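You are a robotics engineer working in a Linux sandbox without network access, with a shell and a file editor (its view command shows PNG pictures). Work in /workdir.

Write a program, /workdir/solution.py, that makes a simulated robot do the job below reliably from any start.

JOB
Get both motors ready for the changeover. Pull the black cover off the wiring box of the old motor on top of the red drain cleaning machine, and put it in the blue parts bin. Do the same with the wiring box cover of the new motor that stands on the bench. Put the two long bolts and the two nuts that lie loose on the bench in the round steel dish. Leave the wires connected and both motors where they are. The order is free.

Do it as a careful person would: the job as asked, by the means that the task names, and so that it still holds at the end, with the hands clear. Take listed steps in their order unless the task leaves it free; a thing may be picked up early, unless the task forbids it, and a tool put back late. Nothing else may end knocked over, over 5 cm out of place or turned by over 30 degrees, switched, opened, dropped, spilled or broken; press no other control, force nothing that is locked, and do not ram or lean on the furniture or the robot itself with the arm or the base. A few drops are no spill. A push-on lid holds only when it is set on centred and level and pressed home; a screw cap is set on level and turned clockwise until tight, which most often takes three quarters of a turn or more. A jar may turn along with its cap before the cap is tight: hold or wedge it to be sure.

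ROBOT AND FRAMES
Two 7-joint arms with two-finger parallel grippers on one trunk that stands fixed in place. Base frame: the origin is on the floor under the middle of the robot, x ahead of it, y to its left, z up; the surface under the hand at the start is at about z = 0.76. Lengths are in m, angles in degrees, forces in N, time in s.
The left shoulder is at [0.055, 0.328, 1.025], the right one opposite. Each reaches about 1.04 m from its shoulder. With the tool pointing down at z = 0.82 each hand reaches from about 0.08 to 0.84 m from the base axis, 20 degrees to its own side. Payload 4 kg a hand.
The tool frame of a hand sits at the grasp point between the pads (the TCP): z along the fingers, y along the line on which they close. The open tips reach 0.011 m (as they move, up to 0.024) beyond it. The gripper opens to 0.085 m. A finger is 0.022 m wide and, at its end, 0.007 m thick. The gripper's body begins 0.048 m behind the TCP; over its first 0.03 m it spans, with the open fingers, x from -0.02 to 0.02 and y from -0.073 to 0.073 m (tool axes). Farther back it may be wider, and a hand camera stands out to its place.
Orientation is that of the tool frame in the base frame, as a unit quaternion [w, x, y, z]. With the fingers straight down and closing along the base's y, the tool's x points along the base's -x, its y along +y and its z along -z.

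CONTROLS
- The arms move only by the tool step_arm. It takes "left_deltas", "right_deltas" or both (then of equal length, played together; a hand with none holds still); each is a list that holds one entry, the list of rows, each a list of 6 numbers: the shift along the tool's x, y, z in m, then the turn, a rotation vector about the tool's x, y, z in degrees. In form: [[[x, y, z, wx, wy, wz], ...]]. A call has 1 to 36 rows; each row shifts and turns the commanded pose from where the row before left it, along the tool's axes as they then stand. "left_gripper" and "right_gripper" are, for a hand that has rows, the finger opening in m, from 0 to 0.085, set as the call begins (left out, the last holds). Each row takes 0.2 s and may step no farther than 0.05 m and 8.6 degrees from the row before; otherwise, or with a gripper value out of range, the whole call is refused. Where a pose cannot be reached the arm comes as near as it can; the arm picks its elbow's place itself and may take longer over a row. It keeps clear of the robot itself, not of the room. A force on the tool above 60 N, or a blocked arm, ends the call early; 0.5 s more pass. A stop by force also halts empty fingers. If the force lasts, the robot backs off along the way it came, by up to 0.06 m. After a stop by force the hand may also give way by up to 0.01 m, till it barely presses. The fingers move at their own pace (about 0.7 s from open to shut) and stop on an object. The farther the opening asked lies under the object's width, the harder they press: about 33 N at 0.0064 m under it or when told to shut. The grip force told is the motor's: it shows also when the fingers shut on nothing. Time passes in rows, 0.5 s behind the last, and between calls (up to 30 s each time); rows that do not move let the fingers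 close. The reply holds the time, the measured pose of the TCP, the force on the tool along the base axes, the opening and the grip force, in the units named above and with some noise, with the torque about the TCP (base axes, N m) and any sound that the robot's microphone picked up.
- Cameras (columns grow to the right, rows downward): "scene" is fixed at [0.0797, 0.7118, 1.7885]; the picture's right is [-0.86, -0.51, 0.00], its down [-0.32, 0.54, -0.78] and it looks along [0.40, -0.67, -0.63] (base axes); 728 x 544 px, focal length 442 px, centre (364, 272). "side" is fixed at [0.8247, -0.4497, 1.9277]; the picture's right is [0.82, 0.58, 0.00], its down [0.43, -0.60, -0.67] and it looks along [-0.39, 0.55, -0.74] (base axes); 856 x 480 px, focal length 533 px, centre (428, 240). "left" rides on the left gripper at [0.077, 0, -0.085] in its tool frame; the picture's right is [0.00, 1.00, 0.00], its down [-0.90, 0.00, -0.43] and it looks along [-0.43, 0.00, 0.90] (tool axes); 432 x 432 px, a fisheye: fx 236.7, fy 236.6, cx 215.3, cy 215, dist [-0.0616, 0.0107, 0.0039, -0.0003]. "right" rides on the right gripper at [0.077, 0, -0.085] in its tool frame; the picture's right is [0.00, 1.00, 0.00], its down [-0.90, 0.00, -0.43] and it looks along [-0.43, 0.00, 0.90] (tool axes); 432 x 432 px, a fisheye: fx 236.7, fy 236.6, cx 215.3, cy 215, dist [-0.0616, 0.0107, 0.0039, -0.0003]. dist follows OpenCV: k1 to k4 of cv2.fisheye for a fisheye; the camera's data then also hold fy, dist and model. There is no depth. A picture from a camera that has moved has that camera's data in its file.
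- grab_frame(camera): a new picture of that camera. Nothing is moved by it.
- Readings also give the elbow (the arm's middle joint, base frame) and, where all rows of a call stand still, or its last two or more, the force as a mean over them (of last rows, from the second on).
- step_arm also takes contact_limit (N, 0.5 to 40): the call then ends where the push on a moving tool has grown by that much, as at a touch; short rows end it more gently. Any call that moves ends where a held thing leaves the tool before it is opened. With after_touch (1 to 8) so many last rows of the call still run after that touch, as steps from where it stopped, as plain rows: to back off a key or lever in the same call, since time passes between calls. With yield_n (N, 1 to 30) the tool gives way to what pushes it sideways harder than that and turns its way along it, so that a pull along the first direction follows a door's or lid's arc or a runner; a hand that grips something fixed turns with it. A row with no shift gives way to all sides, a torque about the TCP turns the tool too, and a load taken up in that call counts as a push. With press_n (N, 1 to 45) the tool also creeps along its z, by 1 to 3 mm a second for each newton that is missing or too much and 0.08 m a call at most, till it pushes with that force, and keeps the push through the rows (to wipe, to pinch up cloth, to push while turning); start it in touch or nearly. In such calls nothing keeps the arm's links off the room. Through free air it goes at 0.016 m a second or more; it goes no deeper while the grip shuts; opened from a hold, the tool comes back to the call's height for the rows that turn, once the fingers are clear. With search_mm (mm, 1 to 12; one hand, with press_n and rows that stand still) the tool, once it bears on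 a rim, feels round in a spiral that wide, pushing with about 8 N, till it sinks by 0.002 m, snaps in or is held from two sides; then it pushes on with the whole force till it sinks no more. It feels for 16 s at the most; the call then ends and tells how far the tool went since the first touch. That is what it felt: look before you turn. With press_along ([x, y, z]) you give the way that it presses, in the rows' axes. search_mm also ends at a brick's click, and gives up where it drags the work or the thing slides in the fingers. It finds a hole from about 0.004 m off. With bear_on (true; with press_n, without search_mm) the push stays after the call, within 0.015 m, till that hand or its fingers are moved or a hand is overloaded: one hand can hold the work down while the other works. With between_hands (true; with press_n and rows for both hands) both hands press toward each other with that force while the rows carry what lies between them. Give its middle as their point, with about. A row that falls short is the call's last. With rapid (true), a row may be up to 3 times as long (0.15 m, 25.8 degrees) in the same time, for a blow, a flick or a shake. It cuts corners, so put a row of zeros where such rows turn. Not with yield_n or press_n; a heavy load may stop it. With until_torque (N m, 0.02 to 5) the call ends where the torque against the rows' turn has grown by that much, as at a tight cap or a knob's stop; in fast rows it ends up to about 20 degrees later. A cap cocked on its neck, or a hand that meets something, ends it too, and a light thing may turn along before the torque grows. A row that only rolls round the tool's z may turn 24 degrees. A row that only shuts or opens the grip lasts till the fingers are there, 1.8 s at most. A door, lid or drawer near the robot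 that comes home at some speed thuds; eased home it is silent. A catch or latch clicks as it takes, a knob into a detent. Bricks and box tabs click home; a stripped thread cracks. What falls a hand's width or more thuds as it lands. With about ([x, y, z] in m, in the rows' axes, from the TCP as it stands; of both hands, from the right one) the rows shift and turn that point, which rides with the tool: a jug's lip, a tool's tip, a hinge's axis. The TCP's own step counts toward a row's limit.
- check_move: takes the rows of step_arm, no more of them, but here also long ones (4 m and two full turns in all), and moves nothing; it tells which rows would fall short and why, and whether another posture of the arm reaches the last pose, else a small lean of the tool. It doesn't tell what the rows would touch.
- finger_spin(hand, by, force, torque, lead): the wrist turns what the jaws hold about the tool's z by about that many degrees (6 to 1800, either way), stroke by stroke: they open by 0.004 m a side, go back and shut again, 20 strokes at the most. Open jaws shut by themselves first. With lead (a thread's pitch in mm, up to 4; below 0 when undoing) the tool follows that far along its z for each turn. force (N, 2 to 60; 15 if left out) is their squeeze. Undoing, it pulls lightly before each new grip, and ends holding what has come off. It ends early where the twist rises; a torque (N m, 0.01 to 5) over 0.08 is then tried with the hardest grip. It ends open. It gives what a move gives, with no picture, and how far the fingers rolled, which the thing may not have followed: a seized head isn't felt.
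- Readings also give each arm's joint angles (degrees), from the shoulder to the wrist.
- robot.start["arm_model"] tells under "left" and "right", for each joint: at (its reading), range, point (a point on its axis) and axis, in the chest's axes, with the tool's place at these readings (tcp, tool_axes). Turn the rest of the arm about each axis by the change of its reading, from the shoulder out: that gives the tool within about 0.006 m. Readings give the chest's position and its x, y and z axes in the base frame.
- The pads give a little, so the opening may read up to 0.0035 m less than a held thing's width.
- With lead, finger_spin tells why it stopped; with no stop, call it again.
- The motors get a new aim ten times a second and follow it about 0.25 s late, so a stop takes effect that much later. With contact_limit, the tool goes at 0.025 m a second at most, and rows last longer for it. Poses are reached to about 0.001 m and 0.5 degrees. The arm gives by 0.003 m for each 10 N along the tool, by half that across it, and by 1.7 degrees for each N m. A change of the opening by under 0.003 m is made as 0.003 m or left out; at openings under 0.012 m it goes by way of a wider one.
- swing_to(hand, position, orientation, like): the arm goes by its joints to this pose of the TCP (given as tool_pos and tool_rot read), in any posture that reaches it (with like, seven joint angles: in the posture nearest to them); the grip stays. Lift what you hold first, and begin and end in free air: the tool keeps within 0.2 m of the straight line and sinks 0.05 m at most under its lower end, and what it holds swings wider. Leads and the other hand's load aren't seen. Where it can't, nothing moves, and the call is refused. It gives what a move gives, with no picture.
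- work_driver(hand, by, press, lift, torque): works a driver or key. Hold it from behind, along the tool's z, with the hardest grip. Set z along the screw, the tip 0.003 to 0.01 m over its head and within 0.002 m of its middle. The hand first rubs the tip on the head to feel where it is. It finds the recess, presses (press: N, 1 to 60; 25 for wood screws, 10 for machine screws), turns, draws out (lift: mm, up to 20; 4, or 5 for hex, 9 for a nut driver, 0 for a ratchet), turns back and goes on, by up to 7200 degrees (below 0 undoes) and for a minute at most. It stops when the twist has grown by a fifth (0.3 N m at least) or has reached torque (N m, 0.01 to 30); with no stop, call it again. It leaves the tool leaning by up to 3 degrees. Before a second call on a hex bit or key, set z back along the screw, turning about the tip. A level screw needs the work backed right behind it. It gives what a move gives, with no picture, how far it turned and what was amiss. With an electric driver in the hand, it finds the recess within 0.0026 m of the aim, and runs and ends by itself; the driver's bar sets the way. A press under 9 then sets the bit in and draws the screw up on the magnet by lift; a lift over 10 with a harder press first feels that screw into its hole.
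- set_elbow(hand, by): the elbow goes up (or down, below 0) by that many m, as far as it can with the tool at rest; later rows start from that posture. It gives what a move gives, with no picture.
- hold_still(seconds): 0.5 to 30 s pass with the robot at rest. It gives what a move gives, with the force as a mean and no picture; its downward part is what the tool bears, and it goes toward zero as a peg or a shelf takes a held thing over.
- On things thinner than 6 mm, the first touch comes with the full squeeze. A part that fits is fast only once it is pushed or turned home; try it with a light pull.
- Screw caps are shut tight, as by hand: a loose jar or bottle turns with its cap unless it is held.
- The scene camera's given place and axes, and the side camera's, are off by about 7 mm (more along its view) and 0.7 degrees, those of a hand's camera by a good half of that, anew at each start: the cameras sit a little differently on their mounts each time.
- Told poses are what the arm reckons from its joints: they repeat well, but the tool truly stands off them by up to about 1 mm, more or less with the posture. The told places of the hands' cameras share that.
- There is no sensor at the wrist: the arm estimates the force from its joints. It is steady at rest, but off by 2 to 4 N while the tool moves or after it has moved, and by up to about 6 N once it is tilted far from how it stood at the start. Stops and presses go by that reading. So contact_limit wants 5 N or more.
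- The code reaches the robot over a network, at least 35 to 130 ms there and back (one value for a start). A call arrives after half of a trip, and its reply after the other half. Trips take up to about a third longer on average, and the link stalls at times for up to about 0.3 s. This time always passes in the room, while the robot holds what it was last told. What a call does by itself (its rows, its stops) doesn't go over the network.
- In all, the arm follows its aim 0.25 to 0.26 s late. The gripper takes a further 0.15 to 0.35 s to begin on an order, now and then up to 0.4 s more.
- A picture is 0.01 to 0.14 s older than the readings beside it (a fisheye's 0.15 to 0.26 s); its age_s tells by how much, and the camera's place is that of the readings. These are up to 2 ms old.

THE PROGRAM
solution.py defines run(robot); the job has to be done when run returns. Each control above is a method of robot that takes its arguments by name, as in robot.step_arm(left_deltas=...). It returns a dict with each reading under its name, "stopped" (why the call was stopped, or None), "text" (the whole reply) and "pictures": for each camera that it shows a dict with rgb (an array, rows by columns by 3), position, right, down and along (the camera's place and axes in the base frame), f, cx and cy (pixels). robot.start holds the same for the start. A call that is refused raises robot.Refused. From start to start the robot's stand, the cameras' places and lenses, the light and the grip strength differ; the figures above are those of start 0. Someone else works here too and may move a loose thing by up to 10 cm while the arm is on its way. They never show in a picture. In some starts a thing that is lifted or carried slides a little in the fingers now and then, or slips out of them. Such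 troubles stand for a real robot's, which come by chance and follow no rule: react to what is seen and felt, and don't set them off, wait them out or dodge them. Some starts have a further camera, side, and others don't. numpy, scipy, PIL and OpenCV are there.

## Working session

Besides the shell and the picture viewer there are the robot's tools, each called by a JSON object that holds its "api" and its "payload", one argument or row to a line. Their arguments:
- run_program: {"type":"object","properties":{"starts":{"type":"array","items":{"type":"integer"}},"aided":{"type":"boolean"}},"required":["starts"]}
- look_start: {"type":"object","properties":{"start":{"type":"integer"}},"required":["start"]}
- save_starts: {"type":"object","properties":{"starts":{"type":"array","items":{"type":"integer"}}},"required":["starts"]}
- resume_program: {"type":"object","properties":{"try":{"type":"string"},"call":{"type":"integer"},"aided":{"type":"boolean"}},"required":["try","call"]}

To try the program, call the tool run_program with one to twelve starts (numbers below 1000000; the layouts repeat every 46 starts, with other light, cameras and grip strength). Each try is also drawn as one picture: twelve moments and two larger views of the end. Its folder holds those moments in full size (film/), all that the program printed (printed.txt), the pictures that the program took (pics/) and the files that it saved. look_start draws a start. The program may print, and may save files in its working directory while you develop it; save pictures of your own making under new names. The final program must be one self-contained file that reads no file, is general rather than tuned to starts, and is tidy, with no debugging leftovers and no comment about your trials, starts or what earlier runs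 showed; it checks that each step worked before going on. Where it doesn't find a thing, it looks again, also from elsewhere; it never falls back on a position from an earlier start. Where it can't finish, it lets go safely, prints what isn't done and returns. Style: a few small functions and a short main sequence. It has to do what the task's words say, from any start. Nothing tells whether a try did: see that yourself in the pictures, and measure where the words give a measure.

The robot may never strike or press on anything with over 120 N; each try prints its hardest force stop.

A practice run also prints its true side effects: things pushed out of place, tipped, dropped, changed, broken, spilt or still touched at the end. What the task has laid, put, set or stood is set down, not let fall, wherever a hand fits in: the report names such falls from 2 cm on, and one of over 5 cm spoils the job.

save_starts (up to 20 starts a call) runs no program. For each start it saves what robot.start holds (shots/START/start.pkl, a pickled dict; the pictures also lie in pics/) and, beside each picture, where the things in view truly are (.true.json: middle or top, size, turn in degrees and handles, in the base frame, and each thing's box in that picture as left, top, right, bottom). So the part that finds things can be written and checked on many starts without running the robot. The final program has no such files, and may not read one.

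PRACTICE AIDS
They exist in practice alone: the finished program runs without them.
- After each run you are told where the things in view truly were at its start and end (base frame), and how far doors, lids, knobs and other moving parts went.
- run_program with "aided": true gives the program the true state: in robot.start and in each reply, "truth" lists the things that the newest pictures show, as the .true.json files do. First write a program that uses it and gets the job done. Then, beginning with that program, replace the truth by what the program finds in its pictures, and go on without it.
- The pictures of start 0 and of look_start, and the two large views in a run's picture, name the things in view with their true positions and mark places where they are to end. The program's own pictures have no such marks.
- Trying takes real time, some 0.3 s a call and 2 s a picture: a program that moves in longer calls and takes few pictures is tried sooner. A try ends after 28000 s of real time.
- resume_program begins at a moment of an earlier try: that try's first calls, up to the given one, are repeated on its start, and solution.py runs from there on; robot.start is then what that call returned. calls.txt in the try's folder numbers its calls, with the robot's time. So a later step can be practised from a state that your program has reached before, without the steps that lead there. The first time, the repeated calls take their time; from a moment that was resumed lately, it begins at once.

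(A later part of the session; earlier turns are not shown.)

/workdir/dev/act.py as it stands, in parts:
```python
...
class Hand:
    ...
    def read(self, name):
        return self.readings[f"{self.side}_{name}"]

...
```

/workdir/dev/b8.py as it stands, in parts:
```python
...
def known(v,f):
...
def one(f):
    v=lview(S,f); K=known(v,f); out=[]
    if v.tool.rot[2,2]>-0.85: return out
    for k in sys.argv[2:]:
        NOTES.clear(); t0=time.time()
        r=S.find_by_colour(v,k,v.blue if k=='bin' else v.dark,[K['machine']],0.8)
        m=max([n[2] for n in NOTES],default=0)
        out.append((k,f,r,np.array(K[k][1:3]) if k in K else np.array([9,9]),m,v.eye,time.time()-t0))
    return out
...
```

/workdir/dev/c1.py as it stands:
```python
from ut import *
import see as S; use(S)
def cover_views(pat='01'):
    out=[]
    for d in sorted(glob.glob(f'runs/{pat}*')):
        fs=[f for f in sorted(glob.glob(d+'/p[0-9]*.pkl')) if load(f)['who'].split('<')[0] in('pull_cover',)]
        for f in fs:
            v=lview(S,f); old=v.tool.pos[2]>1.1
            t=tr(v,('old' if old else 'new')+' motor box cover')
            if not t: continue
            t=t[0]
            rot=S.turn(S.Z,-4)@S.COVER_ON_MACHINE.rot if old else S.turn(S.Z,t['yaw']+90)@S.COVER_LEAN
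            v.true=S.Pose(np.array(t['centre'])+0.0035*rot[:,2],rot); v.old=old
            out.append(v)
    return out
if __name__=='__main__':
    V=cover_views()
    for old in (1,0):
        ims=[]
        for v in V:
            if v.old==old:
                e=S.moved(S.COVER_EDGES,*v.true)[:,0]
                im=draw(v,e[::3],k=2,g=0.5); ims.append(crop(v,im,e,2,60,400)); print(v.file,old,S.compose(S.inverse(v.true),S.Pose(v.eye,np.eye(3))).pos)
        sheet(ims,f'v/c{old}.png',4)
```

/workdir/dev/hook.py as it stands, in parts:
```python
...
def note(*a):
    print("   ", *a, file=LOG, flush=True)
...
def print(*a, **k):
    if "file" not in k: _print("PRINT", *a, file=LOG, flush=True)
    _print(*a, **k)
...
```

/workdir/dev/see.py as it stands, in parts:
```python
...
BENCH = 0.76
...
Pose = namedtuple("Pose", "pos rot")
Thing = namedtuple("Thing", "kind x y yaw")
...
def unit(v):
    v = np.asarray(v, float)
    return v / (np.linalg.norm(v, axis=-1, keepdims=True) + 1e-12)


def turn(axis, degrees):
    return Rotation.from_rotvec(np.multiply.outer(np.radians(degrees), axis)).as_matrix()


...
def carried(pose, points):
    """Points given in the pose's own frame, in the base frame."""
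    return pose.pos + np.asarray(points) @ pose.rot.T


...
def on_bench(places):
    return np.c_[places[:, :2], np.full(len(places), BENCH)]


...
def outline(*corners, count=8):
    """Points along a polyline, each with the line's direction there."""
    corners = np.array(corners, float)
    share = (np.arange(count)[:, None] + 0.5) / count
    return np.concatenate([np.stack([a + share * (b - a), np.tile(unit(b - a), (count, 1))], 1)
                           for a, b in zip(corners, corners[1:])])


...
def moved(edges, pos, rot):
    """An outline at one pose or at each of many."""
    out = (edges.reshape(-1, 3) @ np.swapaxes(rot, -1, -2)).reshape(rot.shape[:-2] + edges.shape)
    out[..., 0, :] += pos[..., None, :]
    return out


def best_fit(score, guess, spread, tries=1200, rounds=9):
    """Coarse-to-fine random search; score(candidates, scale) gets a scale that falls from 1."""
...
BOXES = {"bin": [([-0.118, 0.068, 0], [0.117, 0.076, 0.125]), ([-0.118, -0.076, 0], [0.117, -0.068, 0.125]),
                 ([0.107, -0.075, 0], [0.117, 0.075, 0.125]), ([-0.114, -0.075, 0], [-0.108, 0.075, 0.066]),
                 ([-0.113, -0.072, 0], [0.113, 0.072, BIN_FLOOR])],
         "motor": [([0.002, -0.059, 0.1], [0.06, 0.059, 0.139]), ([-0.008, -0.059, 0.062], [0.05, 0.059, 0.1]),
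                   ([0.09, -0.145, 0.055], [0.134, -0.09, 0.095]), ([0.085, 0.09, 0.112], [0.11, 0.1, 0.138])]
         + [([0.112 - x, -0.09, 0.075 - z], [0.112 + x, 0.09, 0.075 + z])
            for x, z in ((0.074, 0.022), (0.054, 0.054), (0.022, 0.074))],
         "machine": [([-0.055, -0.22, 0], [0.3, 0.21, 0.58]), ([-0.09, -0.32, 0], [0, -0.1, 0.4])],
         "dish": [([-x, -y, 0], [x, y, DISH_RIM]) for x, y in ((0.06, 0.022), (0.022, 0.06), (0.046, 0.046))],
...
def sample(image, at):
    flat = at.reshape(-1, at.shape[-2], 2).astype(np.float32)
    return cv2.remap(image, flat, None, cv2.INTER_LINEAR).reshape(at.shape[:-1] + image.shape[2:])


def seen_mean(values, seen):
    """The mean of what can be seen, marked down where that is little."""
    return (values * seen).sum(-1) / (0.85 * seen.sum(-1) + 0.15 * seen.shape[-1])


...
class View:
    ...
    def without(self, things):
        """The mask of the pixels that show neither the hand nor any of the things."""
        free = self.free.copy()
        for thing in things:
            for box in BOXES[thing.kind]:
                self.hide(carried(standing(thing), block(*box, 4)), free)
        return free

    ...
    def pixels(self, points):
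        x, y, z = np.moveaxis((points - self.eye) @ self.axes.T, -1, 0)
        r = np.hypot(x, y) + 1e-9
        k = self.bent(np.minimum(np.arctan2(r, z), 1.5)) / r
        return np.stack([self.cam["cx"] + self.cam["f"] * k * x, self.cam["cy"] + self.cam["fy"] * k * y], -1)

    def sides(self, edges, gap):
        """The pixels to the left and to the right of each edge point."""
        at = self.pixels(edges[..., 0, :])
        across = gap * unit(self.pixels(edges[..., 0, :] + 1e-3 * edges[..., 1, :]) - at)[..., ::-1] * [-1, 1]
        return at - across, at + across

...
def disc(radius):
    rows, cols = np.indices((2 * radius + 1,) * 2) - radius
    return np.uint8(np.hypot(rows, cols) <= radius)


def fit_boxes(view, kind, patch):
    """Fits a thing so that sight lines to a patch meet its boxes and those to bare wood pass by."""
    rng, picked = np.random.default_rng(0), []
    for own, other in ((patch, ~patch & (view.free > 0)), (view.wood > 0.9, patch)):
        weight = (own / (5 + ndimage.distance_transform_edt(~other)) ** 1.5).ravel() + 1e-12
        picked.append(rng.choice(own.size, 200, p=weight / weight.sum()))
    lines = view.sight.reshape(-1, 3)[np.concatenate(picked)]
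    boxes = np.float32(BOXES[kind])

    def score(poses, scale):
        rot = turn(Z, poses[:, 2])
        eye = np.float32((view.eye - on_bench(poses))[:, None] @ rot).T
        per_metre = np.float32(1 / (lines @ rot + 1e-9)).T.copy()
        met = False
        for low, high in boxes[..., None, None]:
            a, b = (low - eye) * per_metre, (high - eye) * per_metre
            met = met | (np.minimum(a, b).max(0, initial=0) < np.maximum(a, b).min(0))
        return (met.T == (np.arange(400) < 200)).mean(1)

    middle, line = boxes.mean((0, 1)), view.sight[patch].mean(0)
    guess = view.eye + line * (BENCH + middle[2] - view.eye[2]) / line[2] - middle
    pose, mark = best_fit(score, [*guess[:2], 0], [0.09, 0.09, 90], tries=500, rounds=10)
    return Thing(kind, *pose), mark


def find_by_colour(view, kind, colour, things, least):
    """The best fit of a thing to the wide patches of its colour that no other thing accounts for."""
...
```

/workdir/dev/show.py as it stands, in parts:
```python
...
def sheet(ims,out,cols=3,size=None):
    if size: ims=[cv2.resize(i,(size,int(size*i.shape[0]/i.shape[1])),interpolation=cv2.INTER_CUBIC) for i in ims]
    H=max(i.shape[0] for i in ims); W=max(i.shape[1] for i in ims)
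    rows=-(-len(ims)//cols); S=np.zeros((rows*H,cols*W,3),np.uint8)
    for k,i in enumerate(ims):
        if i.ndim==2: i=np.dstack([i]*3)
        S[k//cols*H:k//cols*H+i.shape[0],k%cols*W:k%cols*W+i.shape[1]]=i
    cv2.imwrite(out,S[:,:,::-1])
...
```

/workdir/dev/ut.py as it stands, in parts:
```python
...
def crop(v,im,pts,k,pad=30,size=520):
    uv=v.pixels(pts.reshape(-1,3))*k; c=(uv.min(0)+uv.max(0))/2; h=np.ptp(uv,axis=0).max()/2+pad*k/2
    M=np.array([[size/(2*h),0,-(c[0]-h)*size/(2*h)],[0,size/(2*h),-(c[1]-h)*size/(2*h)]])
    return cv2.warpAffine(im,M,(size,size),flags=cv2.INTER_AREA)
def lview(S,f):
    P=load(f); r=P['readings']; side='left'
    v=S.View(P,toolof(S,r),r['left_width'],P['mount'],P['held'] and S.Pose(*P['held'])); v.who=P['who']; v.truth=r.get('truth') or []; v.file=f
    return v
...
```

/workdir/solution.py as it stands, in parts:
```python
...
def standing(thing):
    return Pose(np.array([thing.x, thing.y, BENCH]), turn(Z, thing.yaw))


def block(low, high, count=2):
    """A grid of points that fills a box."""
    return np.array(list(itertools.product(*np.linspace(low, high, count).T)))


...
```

View /workdir/v/c1.png

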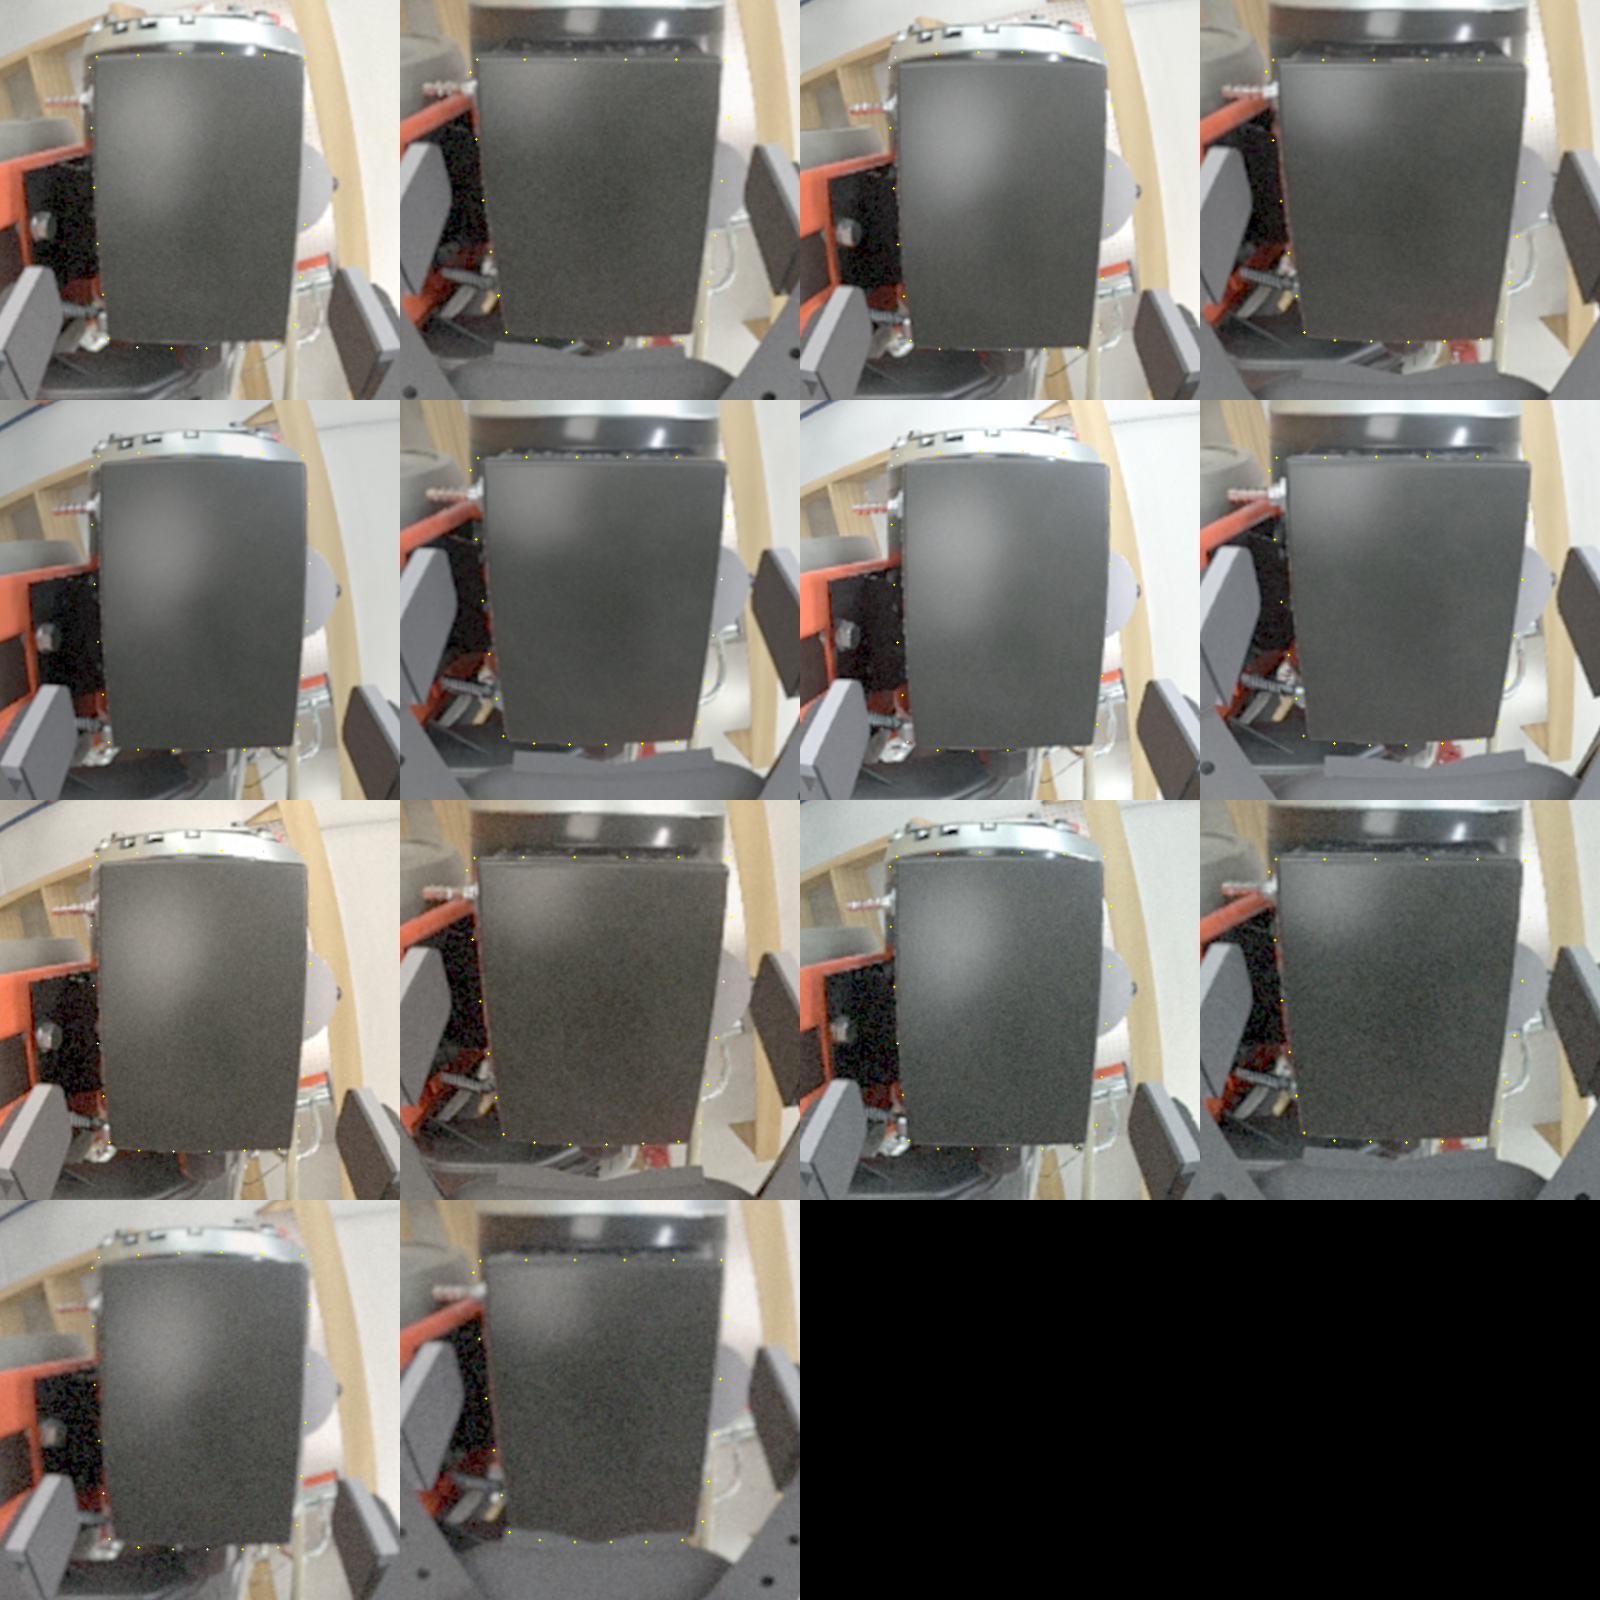

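View /workdir/v/c0.png

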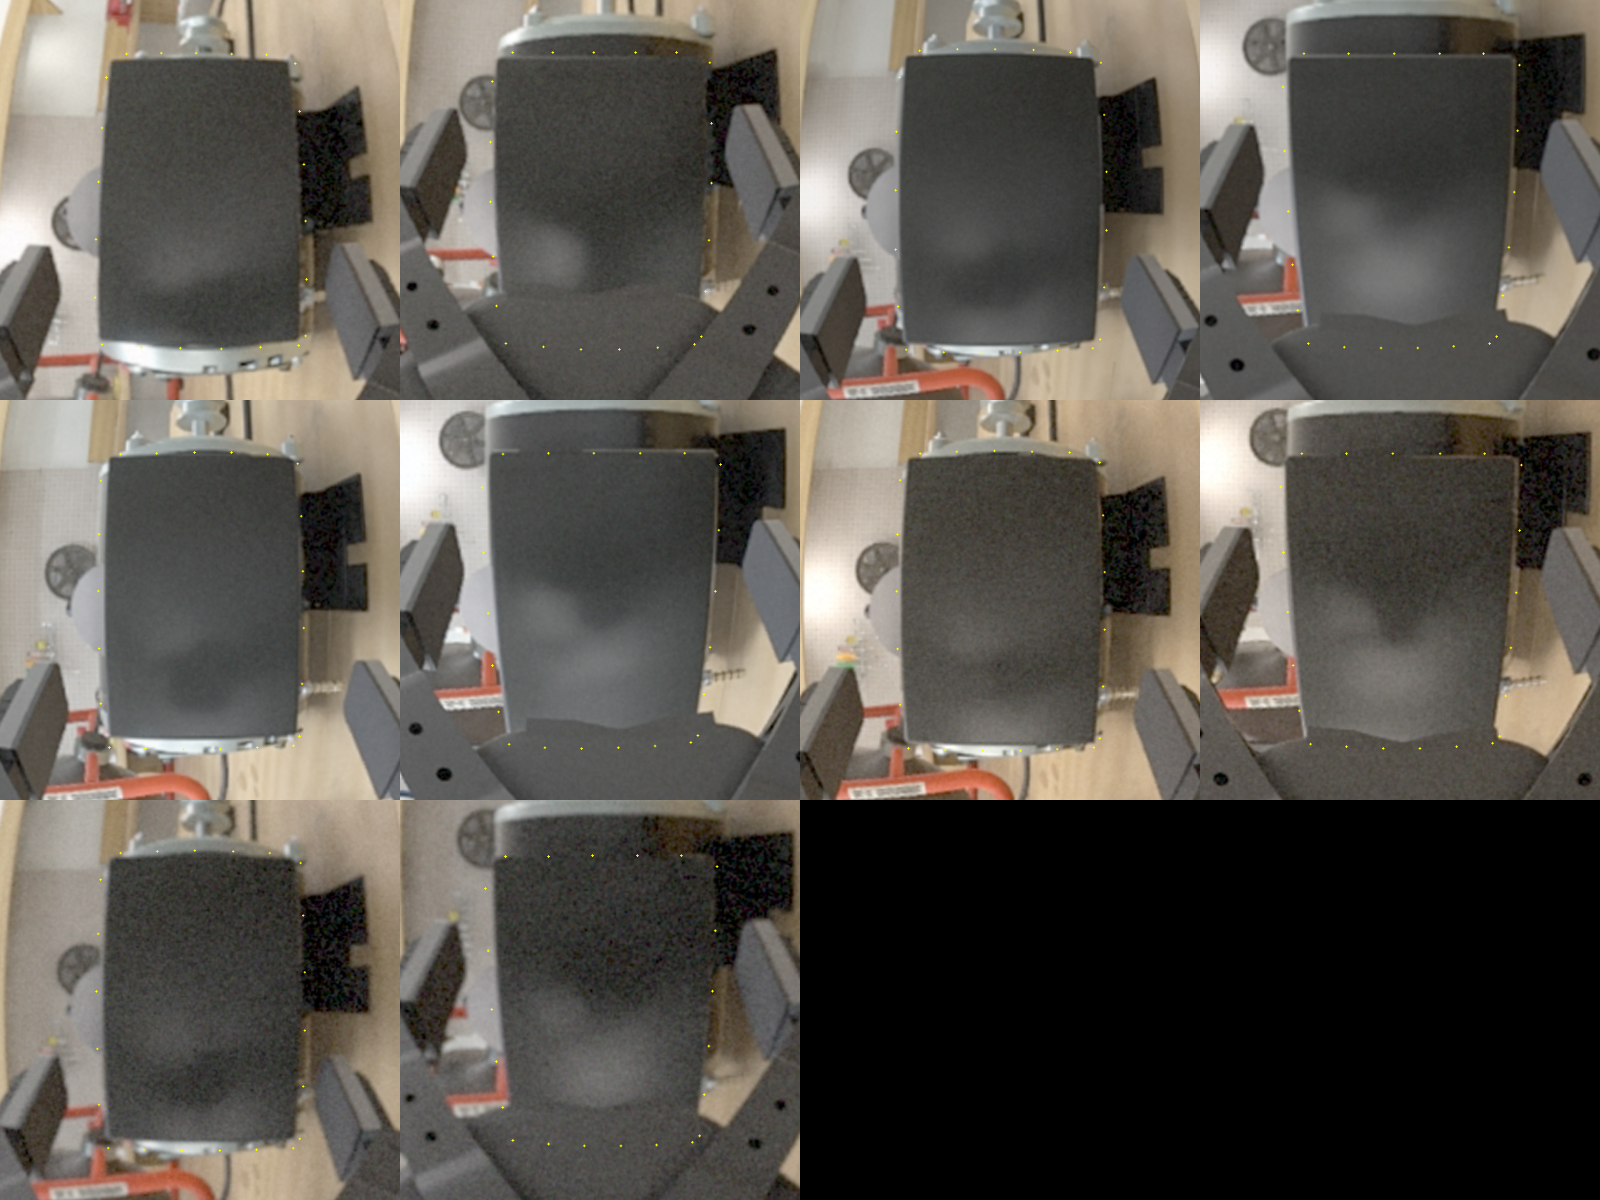

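```bash
cd /workdir && cat > dev/c2.py <<'E'
from c1 import *
from multiprocessing import Pool
cv2.setNumThreads(1)
import os
HX,HY=float(os.environ.get('HX',0.0585)),float(os.environ.get('HY',0.0385)); FL=float(os.environ.get('FL',1.5)); PEN=float(os.environ.get('PEN',1.0))
def rect(hx,hy,count): return S.outline(*(np.array([hx,hy,0])*[[1,1,0],[1,-1,0],[-1,-1,0],[-1,1,0],[1,1,0]]),count=count)
EDGES=rect(HX,HY,24)
FACE=np.concatenate([rect(HX-d,HY-d,8)[:,0] for d in (0.004,0.007,0.01,0.014)])
def crispness(view,blur):
    soft=cv2.GaussianBlur(view.cam['rgb'].astype(np.float32),(0,0),blur)
    slope=np.sqrt(sum((g**2).sum(2) for g in np.gradient(soft,axis=(0,1))))
    top=cv2.dilate(slope,S.disc(int(1.5*blur+1)))+FL*6/blur**1.0/3
    return soft,top,slope/top
def fit_cover(views,guess,spread):
    soft={}
    def poses(changes):
        turns=S.Rotation.from_rotvec(changes[...,3:],degrees=True).as_matrix()
        return S.Pose(S.carried(guess,changes[...,:3]),guess.rot@turns)
    def score(changes,scale):
        blur=max(1,round(3*scale**0.7)); P=poses(changes); edges=S.moved(EDGES,*P); marks=0
        face=P.pos[:,None]+FACE@np.swapaxes(P.rot,1,2)
        for view in views:
            if (view,blur) not in soft: soft[view,blur]=crispness(view,blur)
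            im,top,crisp=soft[view,blur]
            l,r=view.sides(edges,0.5)
            step=np.linalg.norm(S.sample(im,r)-S.sample(im,l),axis=-1)/S.sample(top,l)
            seen=S.sample(view.free_of_hand,l)
            at=view.pixels(face)
            marks=marks+S.seen_mean(step**2,seen)-PEN*S.seen_mean(S.sample(crisp,at)**2,S.sample(view.free_of_hand,at))
        return marks/len(views)
    change,mark=S.best_fit(score,np.zeros(6),np.array(spread),rounds=10,tries=1000)
    return poses(change),mark
V=cover_views()
def one(a):
    i,seed=a; rng=np.random.default_rng(seed+10*i); v,w=V[i],V[i+1]; true=v.true
    g=S.Pose(true.pos+rng.uniform(-1,1,3)*0.012,true.rot@S.turn(S.unit(rng.normal(size=3)),1.5))
    t=time.time(); p,m=fit_cover([v],g,[0.018,0.018,0.018,2,2,2]); p2,m2=fit_cover([v,w],p,[0.004,0.004,0.004,1,1,1]); dt=time.time()-t
    e=lambda p:[*(1000*(p.pos-true.pos)@true.rot),*S.Rotation.from_matrix(true.rot.T@p.rot).as_rotvec(degrees=True)]
    return [v.old,*e(p),m,*e(p2),m2,dt]
if __name__=='__main__':
    R=np.array(Pool(2).map(one,[(i,s) for i in range(0,len(V),2) for s in range(2)]))
    np.set_printoptions(precision=1)
    if len(sys.argv)>1: print(R*([1]*7+[10]+[1]*6+[10,1]))
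    for o in (1,0): r=R[R[:,0]==o][:,1:]*([1]*6+[10]+[1]*6+[10,1]); print(o,'mean',r.mean(0),'\n  std ',r.std(0))
E
python3 dev/c2.py v
```

```text
[[ 1.   1.4  1.  -0.5  2.3  0.8 -0.7  4.3  1.3  1.4 -0.3  1.5  0.4 -0.5  4.2  0.7]
 [ 1.   1.2  1.5  0.7  0.8 -0.9  0.   4.4  1.3  1.4 -0.4  1.   0.3 -0.4  4.2  0.7]
 [ 0.   1.6 -0.5 -0.2 -0.   0.5  0.   5.9  1.7 -0.7 -0.2  1.2  0.4 -0.2  4.2  0.7]
 [ 0.   1.  -0.7 -0.   0.4 -0.6 -0.1  5.9  1.7 -0.8 -0.1  1.7  0.3 -0.2  4.2  0.7]
 [ 1.  -1.7  0.2 -0.3  2.8 -0.1 -0.1  4.5 -0.6  0.3 -0.3  2.6  1.  -0.5  3.8  0.7]
 [ 1.  -1.9  0.7  0.   0.6 -0.8 -0.3  4.7  1.3  0.6 -0.3  0.8  0.2 -0.1  3.6  0.7]
 [ 1.  -0.5 -0.6 -0.4  0.2  0.5 -0.4  5.  -0.5 -0.6 -0.3  1.1  0.7 -0.3  3.9  0.7]
 [ 1.  -0.6 -0.7 -0.5  0.8  0.7 -0.4  5.  -0.6 -0.5 -0.5  0.7  0.8 -0.3  3.9  0.7]
 [ 0.   0.5  0.4  0.9 -0.8 -1.7  0.6  6.2 -1.  -0.5 -2.5 -0.3 -1.8  0.2  5.1  0.7]
 [ 0.   0.8 -0.4 -0.9  1.   0.5 -0.2  6.1  0.7 -0.4 -1.1  1.2  0.9 -0.5  5.   0.7]
 [ 1.  -0.2 -1.8 -0.6  2.   0.9 -0.6  5.3  0.9 -1.8 -0.5  2.5  2.5 -0.8  4.5  0.7]
 [ 1.  -0.5 -1.3 -0.1  0.4  0.2 -0.3  5.1  0.7 -1.3 -1.3 -0.9  2.  -0.9  4.2  0.7]
 [ 0.  -2.2  0.5 -2.7  0.6  0.2  0.4  5.3 -2.6  0.4 -2.9  0.8 -0.9  0.5  4.5  0.7]
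 [ 0.  -1.8  0.4 -2.7  1.   1.3  0.2  5.2 -2.4  0.8 -1.2  1.4  0.9  0.   4.4  0.7]
 [ 1.  -1.5  0.7  1.7  0.  -1.7 -0.4  4.4 -2.1  0.5  0.1  0.7 -0.5 -0.5  3.6  0.7]
 [ 1.  -1.3  0.9  2.  -0.7 -1.8 -0.1  4.5 -2.1  0.6  0.2  0.4 -1.1 -0.6  3.6  0.7]
 [ 0.   1.2  0.2  0.2 -0.   1.1 -0.9  4.8  0.5 -0.2  0.4  1.4  0.3 -0.6  3.6  0.7]
 [ 0.   1.   0.1  0.4  0.6  0.6 -1.   4.8  0.5  0.   0.3  0.5  0.4 -0.6  3.5  0.7]
 [ 1.  -0.3  1.4 -1.1  0.7 -0.1 -0.1  4.4  2.6  1.7  0.4  0.5  1.6 -0.4  3.7  0.7]
 [ 1.  -0.5  1.8 -0.2 -0.8 -1.3 -0.1  4.2  2.9  1.7 -0.3 -0.1 -0.1 -0.3  3.6  0.7]
 [ 1.   1.3 -0.5  0.1  1.9  0.6 -0.9  3.8  1.9  0.1 -0.4  0.9  1.6 -0.9  3.3  0.7]
 [ 1.   1.2 -0.2 -0.  -0.3  0.5 -0.9  3.8  1.9  0.2 -0.4  0.   1.7 -1.   3.4  0.7]
 [ 0.   0.3  0.8 -0.5  0.1  0.  -0.3  4.2 -0.3  0.7 -0.9  0.8 -0.4 -0.3  3.   0.7]
 [ 0.   0.5  0.9 -1.  -0.5  1.1 -0.4  4.1 -0.4  0.9 -1.1 -0.2 -0.4 -0.3  3.   0.7]]
1 mean [-0.3  0.2  0.1  0.8 -0.2 -0.4  4.5  0.6  0.3 -0.3  0.8  0.8 -0.5  3.8  0.7] 
  std  [1.1 1.1 0.8 1.1 0.9 0.3 0.4 1.5 1.  0.4 0.9 1.  0.3 0.3 0. ]
0 mean [ 0.3  0.2 -0.6  0.2  0.3 -0.2  5.3 -0.1  0.  -0.9  0.8 -0.  -0.2  4.   0.7] 
  std  [1.2 0.5 1.2 0.6 0.9 0.5 0.7 1.4 0.6 1.1 0.7 0.8 0.3 0.7 0. ]
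```

```bash
cd /workdir && cat > dev/c3.py <<'E'
from b8 import *
ims=[]
for f in ['runs/011_start4/p006.pkl','runs/011_start4/p005.pkl','runs/011_start2/p006.pkl','runs/011_start1/p005.pkl','runs/011_start7/p006.pkl','runs/010_start0/p006.pkl']:
    v=lview(S,f); K=known(v,f); P=S.standing(K['motor'])
    pts=[]
    for lo,hi in S.BOXES['motor']:
        c=S.block(lo,hi)
        for i in range(8):
            for j in range(i):
                if (c[i]!=c[j]).sum()==1: pts.append(np.linspace(c[i],c[j],30))
    pts=S.carried(P,np.concatenate(pts))
    im=cv2.resize(gam(v.cam['rgb'],0.6),None,fx=3,fy=3,interpolation=cv2.INTER_CUBIC)
    m=np.zeros((432,432),np.float32)+1
    for b in S.BOXES['motor']:
        hull=cv2.convexHull(np.int32((v.pixels(S.carried(P,S.block(*b,5)))*3+1).round())); cv2.polylines(im,[hull],True,(255,255,0),1)
    ims.append(crop(v,im,pts,3,30,520))
sheet(ims,'v/a.png',3)
E
python3 dev/c3.py; grep -n -A14 "^MOTOR_EDGES" runs/011_start1/solution.py; grep -n -A32 "^def fit_standing" runs/011_start1/solution.py;  grep -n -A22 "^def find_motor" runs/011_start1/solution.py
```

```text
99:MOTOR_EDGES = np.concatenate(
100-    [moved(COVER_EDGES[::2], *COVER_ON_MOTOR)]
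101-    + [outline([0.012, y, 0.141], [0.055, y, 0.132]) for y in (-0.058, 0.058)]
102-    + [arc([0.115, y, 0.075], 0.073 * X, 0.073 * Z, np.arange(40, 181, 10)) for y in (-0.074, 0.07)])
103-MOTOR_BLACK = np.concatenate([carried(COVER_ON_MOTOR, block(-0.8 * COVER_HALF, 0.8 * COVER_HALF, 3)),
104-                              block([0.085, -0.06, 0.145], [0.135, 0.055, 0.145], 3)])
105-
106-COVER_ON_MACHINE = Pose(np.array([0.0, 0.0, 0.501]), turn(X, 13) @ COVER_LEAN)
107-TUBE_RADIUS = 0.014
108-MACHINE_TUBES = np.concatenate([
109-    outline([-0.038, 0.2, 0.018], [-0.038, -0.18, 0.018], count=24),
110-    outline([-0.038, -0.2, 0.06], [-0.038, -0.148, 0.555], count=24),
111-    outline([-0.038, -0.1, 0.37], [-0.038, 0.09, 0.414], count=24),
112-    outline([-0.02, 0.168, 0.018], [0.112, 0.168, 0.018], [0.114, 0.132, 0.24], count=12)])
113-
245:def fit_standing(view, image, edges, inside, guess, spread):
246-    """Fits x, y and yaw of a shape on the bench to where the image is high; tells how well."""
247-    soft = {}
248-
249-    def score(poses, scale):
250-        gap = max(1.2, 8 * scale)
251-        blurred = soft.setdefault(gap, cv2.GaussianBlur(image, (0, 0), gap / 2))
252-        pos, rot = np.c_[poses[:, :2], np.full(len(poses), BENCH)], turn(Z, poses[:, 2])
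253-        at = view.pixels(pos[:, None] + inside @ rot.transpose(0, 2, 1))
254-        step, seen = view.steps(blurred, moved(edges, pos, rot), gap)
255-        return seen_mean(np.abs(step), seen) + 0.5 * seen_mean(sample(blurred, at), sample(view.free, at))
256-
257-    return best_fit(score, guess, spread, tries=800)
258-
259-
260-def disc(radius):
261-    rows, cols = np.indices((2 * radius + 1,) * 2) - radius
262-    return np.uint8(np.hypot(rows, cols) <= radius)
263-
264-
265-def patches(view, image, height, radius, least):
266-    """The middles of the patches of an image that are wide and large enough and lie on wood."""
267-    points, at = view.plan(height, 0.004)
268-    mask = cv2.morphologyEx(np.uint8(sample(image, at) > 0.5), cv2.MORPH_OPEN, disc(int(radius / 0.004)))
269-    count, labels, stats, middles = cv2.connectedComponentsWithStats(mask)
270-    wood = sample(view.wood, at)
271-    found = []
272-    for i in sorted(range(1, count), key=lambda i: -stats[i, cv2.CC_STAT_AREA]):
273-        patch = np.uint8(labels == i)
274-        around = cv2.dilate(patch, disc(8)) > cv2.dilate(patch, disc(2))
275-        middle = points[int(middles[i, 1]), int(middles[i, 0]), :2]
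276-        if patch.sum() * 0.004 ** 2 > least and wood[around].mean() > 0.2 and middle[0] > 0.2:
277-            found.append(middle)
322:def find_motor(view):
323-    guesses = [[[*(middle - turn(Z, yaw)[:2, 0] * 0.07), yaw] for yaw in range(0, 360, 45)]
324-               for middle in patches(view, view.dark, 0.11, 0.012, 0.008)]
325-    return best_standing("motor", view, view.dark, MOTOR_EDGES, MOTOR_BLACK, guesses, [0.04, 0.04, 25], 0.6)
326-
327-
328-def find_machine(view):
329-    soft = {}
330-
331-    def score(poses, scale):
332-        red = soft.setdefault(scale, cv2.GaussianBlur(view.red, (0, 0), max(1.5, 14 * scale)))
333-        tubes = moved(MACHINE_TUBES, np.c_[poses[:, :2], np.full(len(poses), BENCH)], turn(Z, poses[:, 2]))
334-        middle = tubes[..., 0, :]
335-        aside = (1.5 + 4 * scale) * TUBE_RADIUS * unit(np.cross(middle - view.eye, tubes[..., 1, :]))
336-        on, left, right = (sample(red, view.pixels(middle + s * aside)) for s in (0, -1, 1))
337-        return (on - (left ** 2 + right ** 2) / 2).mean(1)
338-
339-    pose, mark = best_fit(score, [0.75, 0.1, 0], [0.25, 0.4, 30], tries=2000, rounds=11)
340-    note("machine", pose, mark)
341-    return Thing("machine", *pose) if mark > 0.4 else None
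342-
343-
344-def fit_cover(views, guess, spread):
```

View /workdir/v/a.png

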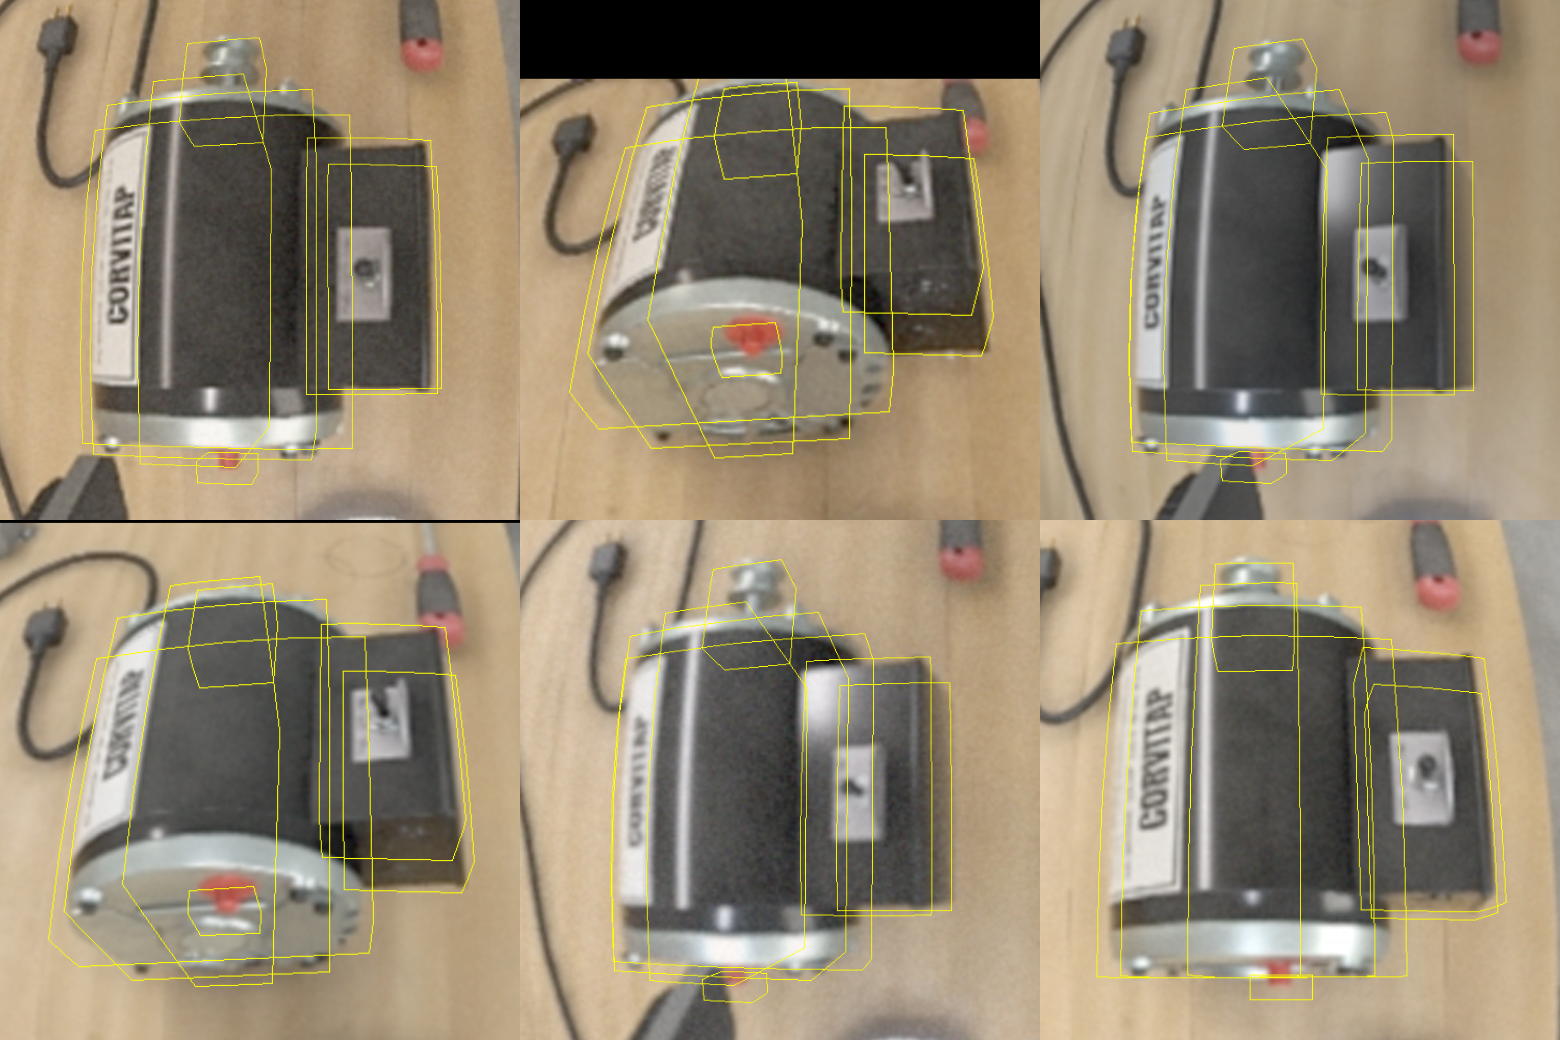

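```bash
cd /workdir && python3 - <<'E'
import re
s=open('dev/see.py').read()
old=s[s.index('    rng, picked = np.random.default_rng(0), []'):s.index('    boxes = np.float32(BOXES[kind])')]
new='''    rng, picked = np.random.default_rng(0), []
    wood = (view.wood > 0.5) & (ndimage.distance_transform_edt(~patch) < 0.35 * np.sqrt(patch.sum()))
    for own, other in ((patch, view.wood > 0.5), (wood, view.wood <= 0.5)):
        weight = (own / (4 + ndimage.distance_transform_edt(~other)) ** 2).ravel() + 1e-12
        picked.append(rng.choice(own.size, 200, p=weight / weight.sum()))
    lines = view.sight.reshape(-1, 3)[np.concatenate(picked)]
'''
s=s.replace(old,new)
open('dev/see.py','w').write(s)
E
python3 dev/b8.py 01 motor bin
```

```text
motor BAD start0/p013 [  0.319  -0.302 -18.528] [ 1. 23.] 0.83 dist 0.07
motor BAD start0/p016 [ 0.328 -0.332  0.882] [-8672. -9332.] 0.82 dist 0.33
motor BAD start0/p038 [  0.41   -0.25  -97.561] [92. 75.] 0.82 dist 0.08
motor BAD start1/p005 [ 0.357 -0.224  8.468] [-11.   1.] 0.8 dist 0.21
motor BAD start1/p037 [  0.391  -0.166 -70.507] [23. 59.] 0.87 dist 0.09
motor BAD start2/p006 [ 0.399 -0.316 14.734] [-19. -41.] 0.83 dist 0.09
motor BAD start3/p006 [  0.467  -0.253 -96.593] [99. 72.] 0.86 dist 0.05
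motor BAD start3/p035 [  0.353  -0.33  -18.551] [-15.  -5.] 0.81 dist 0.1
motor BAD start4/p006 [  0.381  -0.222 -38.865] [13. 53.] 0.83 dist 0.04
motor BAD start4/p029 [  0.391  -0.22  -74.592] [23. 55.] 0.82 dist 0.05
motor BAD start6/p006 [   0.452   -0.137 -100.955] [84. 88.] 0.88 dist 0.1
motor BAD start6/p037 [  0.379  -0.171 -62.603] [11. 54.] 0.84 dist 0.07
motor 5 mean [ 4.876  0.135 -1.99   0.847  0.084] std [3.977 5.096 3.36  0.028 0.003] min [-2.377 -6.551 -7.759  0.812  0.08 ] max [8.699 7.542 0.736 0.882 0.089]
  miss [('start7/p006', 0.79)]
bin BAD start0/p042 [0.359 0.201 0.677] [-11.   1.] 0.97 dist 0.06
bin BAD start6/p035 [ 0.46   0.258 90.657] [ 40. -42.] 1.0 dist 0.12
bin BAD start7/p045 [  0.49    0.274 100.292] [20. 24.] 0.93 dist 0.09
bin 32 mean [-1.216 -0.49   0.134  0.995  0.067] std [2.138 1.181 0.446 0.009 0.004] min [-8.911 -2.931 -0.944  0.963  0.062] max [1.192 1.813 0.91  1.    0.082]
  miss [('start0/p035', 0), ('start0/p036', 0), ('start0/p043', 0.83), ('start2/p055', 0), ('start3/p034', 0), ('start3/p039', 0.94), ('start6/p036', 0), ('start7/p040', 0)]
```

```bash
cd /workdir && cat > dev/c4.py <<'E'
from b8 import *
ims=[]
for f in ['runs/011_start4/p006.pkl','runs/011_start4/p005.pkl','runs/011_start2/p006.pkl','runs/011_start1/p005.pkl','runs/011_start7/p006.pkl','runs/010_start0/p006.pkl']:
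    v=lview(S,f)
    ims.append(np.uint8(255*np.dstack([v.wood,v.dark,v.metal])))
sheet(ims,'v/a.png',3)
E
python3 dev/c4.py
```

```text
(no output)
```

View /workdir/v/a.png

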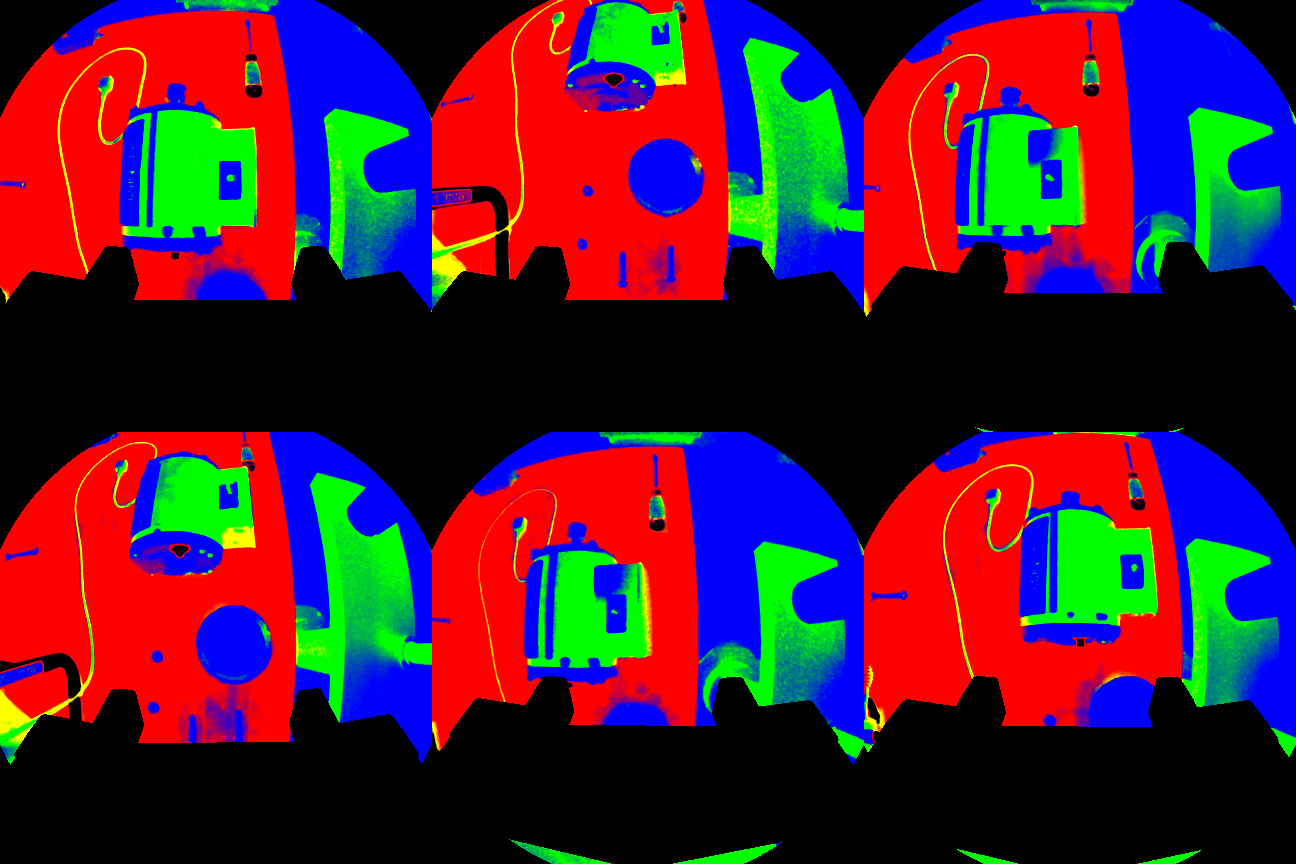

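```bash
cd /workdir && python3 - <<'E'
import re
s=open('dev/see.py').read()
a=s.index('def fit_boxes'); b=s.index('def find_machine')
new='''def fit_boxes(view, kind, inside, outside):
    """Fits a thing so that the sight lines through one mask meet its boxes and those through the other pass by."""
    rng, picked = np.random.default_rng(0), []
    for own, other in ((inside, outside), (outside, inside)):
        weight = (own / (5 + ndimage.distance_transform_edt(~other)) ** 2).ravel() + 1e-12
        picked.append(rng.choice(own.size, 200, p=weight / weight.sum()))
    lines, boxes = view.sight.reshape(-1, 3)[np.concatenate(picked)], np.float32(BOXES[kind])

    def score(poses, scale):
        rot = turn(Z, poses[:, 2])
        eye = np.float32((view.eye - on_bench(poses))[:, None] @ rot).T
        per_metre = np.float32(1 / (lines @ rot + 1e-9)).T.copy()
        met = False
        for low, high in boxes[..., None, None]:
            a, b = (low - eye) * per_metre, (high - eye) * per_metre
            met = met | (np.minimum(a, b).max(0, initial=0) < np.maximum(a, b).min(0))
        return (met.T == (np.arange(400) < 200)).mean(1)

    middle, line = boxes.mean((0, 1)), view.sight[inside].mean(0)
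    guess = view.eye + line * (BENCH + middle[2] - view.eye[2]) / line[2] - middle
    pose, mark = best_fit(score, [*guess[:2], 0], [0.07, 0.07, 50], tries=700, rounds=10)
    return Thing(kind, *pose), mark


def find_silhouette(view, things, kind, core, body, least):
    """The best fit of a thing to the wide patches of its main colour that no other thing accounts for."""
    free = view.without(thing for thing in things if thing.kind != kind) * (view.sight[..., 2] < -0.5)
    core, body = (cv2.morphologyEx(np.uint8(colour * free > 0.5), cv2.MORPH_OPEN, disc(4)) for colour in (core, body))
    wood = (view.wood > 0.6) & (view.dark < 0.3)
    labels, count = ndimage.label(core)
    fits = []
    for patch in (labels == i + 1 for i in range(count) if (labels == i + 1).sum() > 1000):
        away = ndimage.distance_transform_edt(~patch)
        if wood[(away > 0) & (away < 12) & (view.free > 0)].mean() > 0.2:
            thing, mark = fit_boxes(view, kind, (body > 0) & (away < 0.4 * np.sqrt(patch.sum())), wood)
            tops = np.concatenate([block([*low[:2], high[2]], high) for low, high in BOXES[kind]])
            seen = sample(view.free, view.pixels(carried(standing(thing), tops))).mean()
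            note(kind, np.array(thing[1:]), mark, seen)
            if mark > least and seen > 0.5:
                fits.append((mark, thing))
    return max(fits)[1] if fits else None


def find_bin(view, things):
    return find_silhouette(view, things, "bin", view.blue, view.blue, 0.9)


def find_motor(view, things):
    return find_silhouette(view, things, "motor", view.dark, view.dark + view.metal, 0.8)


'''
s=s[:a]+new+s[b:]
a=s.index('         "motor": ['); b=s.index('         "machine": [')
s=s[:a]+'''         "motor": [([0.003, -0.057, 0.1], [0.06, 0.057, 0.137]), ([-0.005, -0.057, 0.064], [0.05, 0.057, 0.1]),
                   ([0.097, -0.14, 0.06], [0.127, -0.085, 0.09])]
         + [([0.112 - x, -0.084, 0.075 - z], [0.112 + x, 0.086, 0.075 + z])
            for x, z in ((0.07, 0.022), (0.052, 0.052), (0.022, 0.07))],
'''+s[b:]
open('dev/see.py','w').write(s)
s=open('dev/b8.py').read()
s=s.replace("r=S.find_by_colour(v,k,v.blue if k=='bin' else v.dark,[K['machine']],0.8)","r=getattr(S,'find_'+k)(v,[K['machine']])")
open('dev/b8.py','w').write(s)
E
python3 dev/b8.py 01 motor bin
```

```text
motor BAD start0/p005 [ 0.323 -0.327  0.811] [-8677. -9327.] 0.88 dist 0.33
motor BAD start0/p016 [ 0.324 -0.324  1.625] [-8676. -9324.] 0.84 dist 0.32
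motor 21 mean [ 0.844 -0.377 -0.099  0.875  0.127] std [2.461 2.327 1.467 0.035 0.01 ] min [-4.188 -7.428 -2.893  0.805  0.113] max [5.465 3.506 2.935 0.927 0.147]
  miss []
bin 16 mean [-0.892 -0.323 -0.129  0.997  0.109] std [1.876 1.191 0.575 0.004 0.012] min [-3.927 -1.974 -1.299  0.985  0.096] max [2.621 3.043 0.901 1.    0.131]
  miss [('start0/p034', 1.0), ('start0/p035', 0), ('start0/p036', 0), ('start0/p042', 1.0), ('start0/p043', 0.84), ('start0/p044', 1.0), ('start1/p034', 1.0), ('start1/p035', 1.0), ('start2/p053', 1.0), ('start2/p054', 1.0), ('start2/p060', 1.0), ('start2/p061', 1.0), ('start3/p032', 1.0), ('start3/p033', 1.0), ('start3/p039', 0.95), ('start3/p040', 0.99), ('start4/p026', 1.0), ('start4/p027', 1.0), ('start4/p033', 1.0), ('start4/p034', 1.0), ('start6/p034', 1.0), ('start6/p035', 1.0), ('start7/p038', 1.0), ('start7/p039', 1.0), ('start7/p044', 1.0), ('start7/p045', 0.94), ('start7/p046', 1.0)]
```

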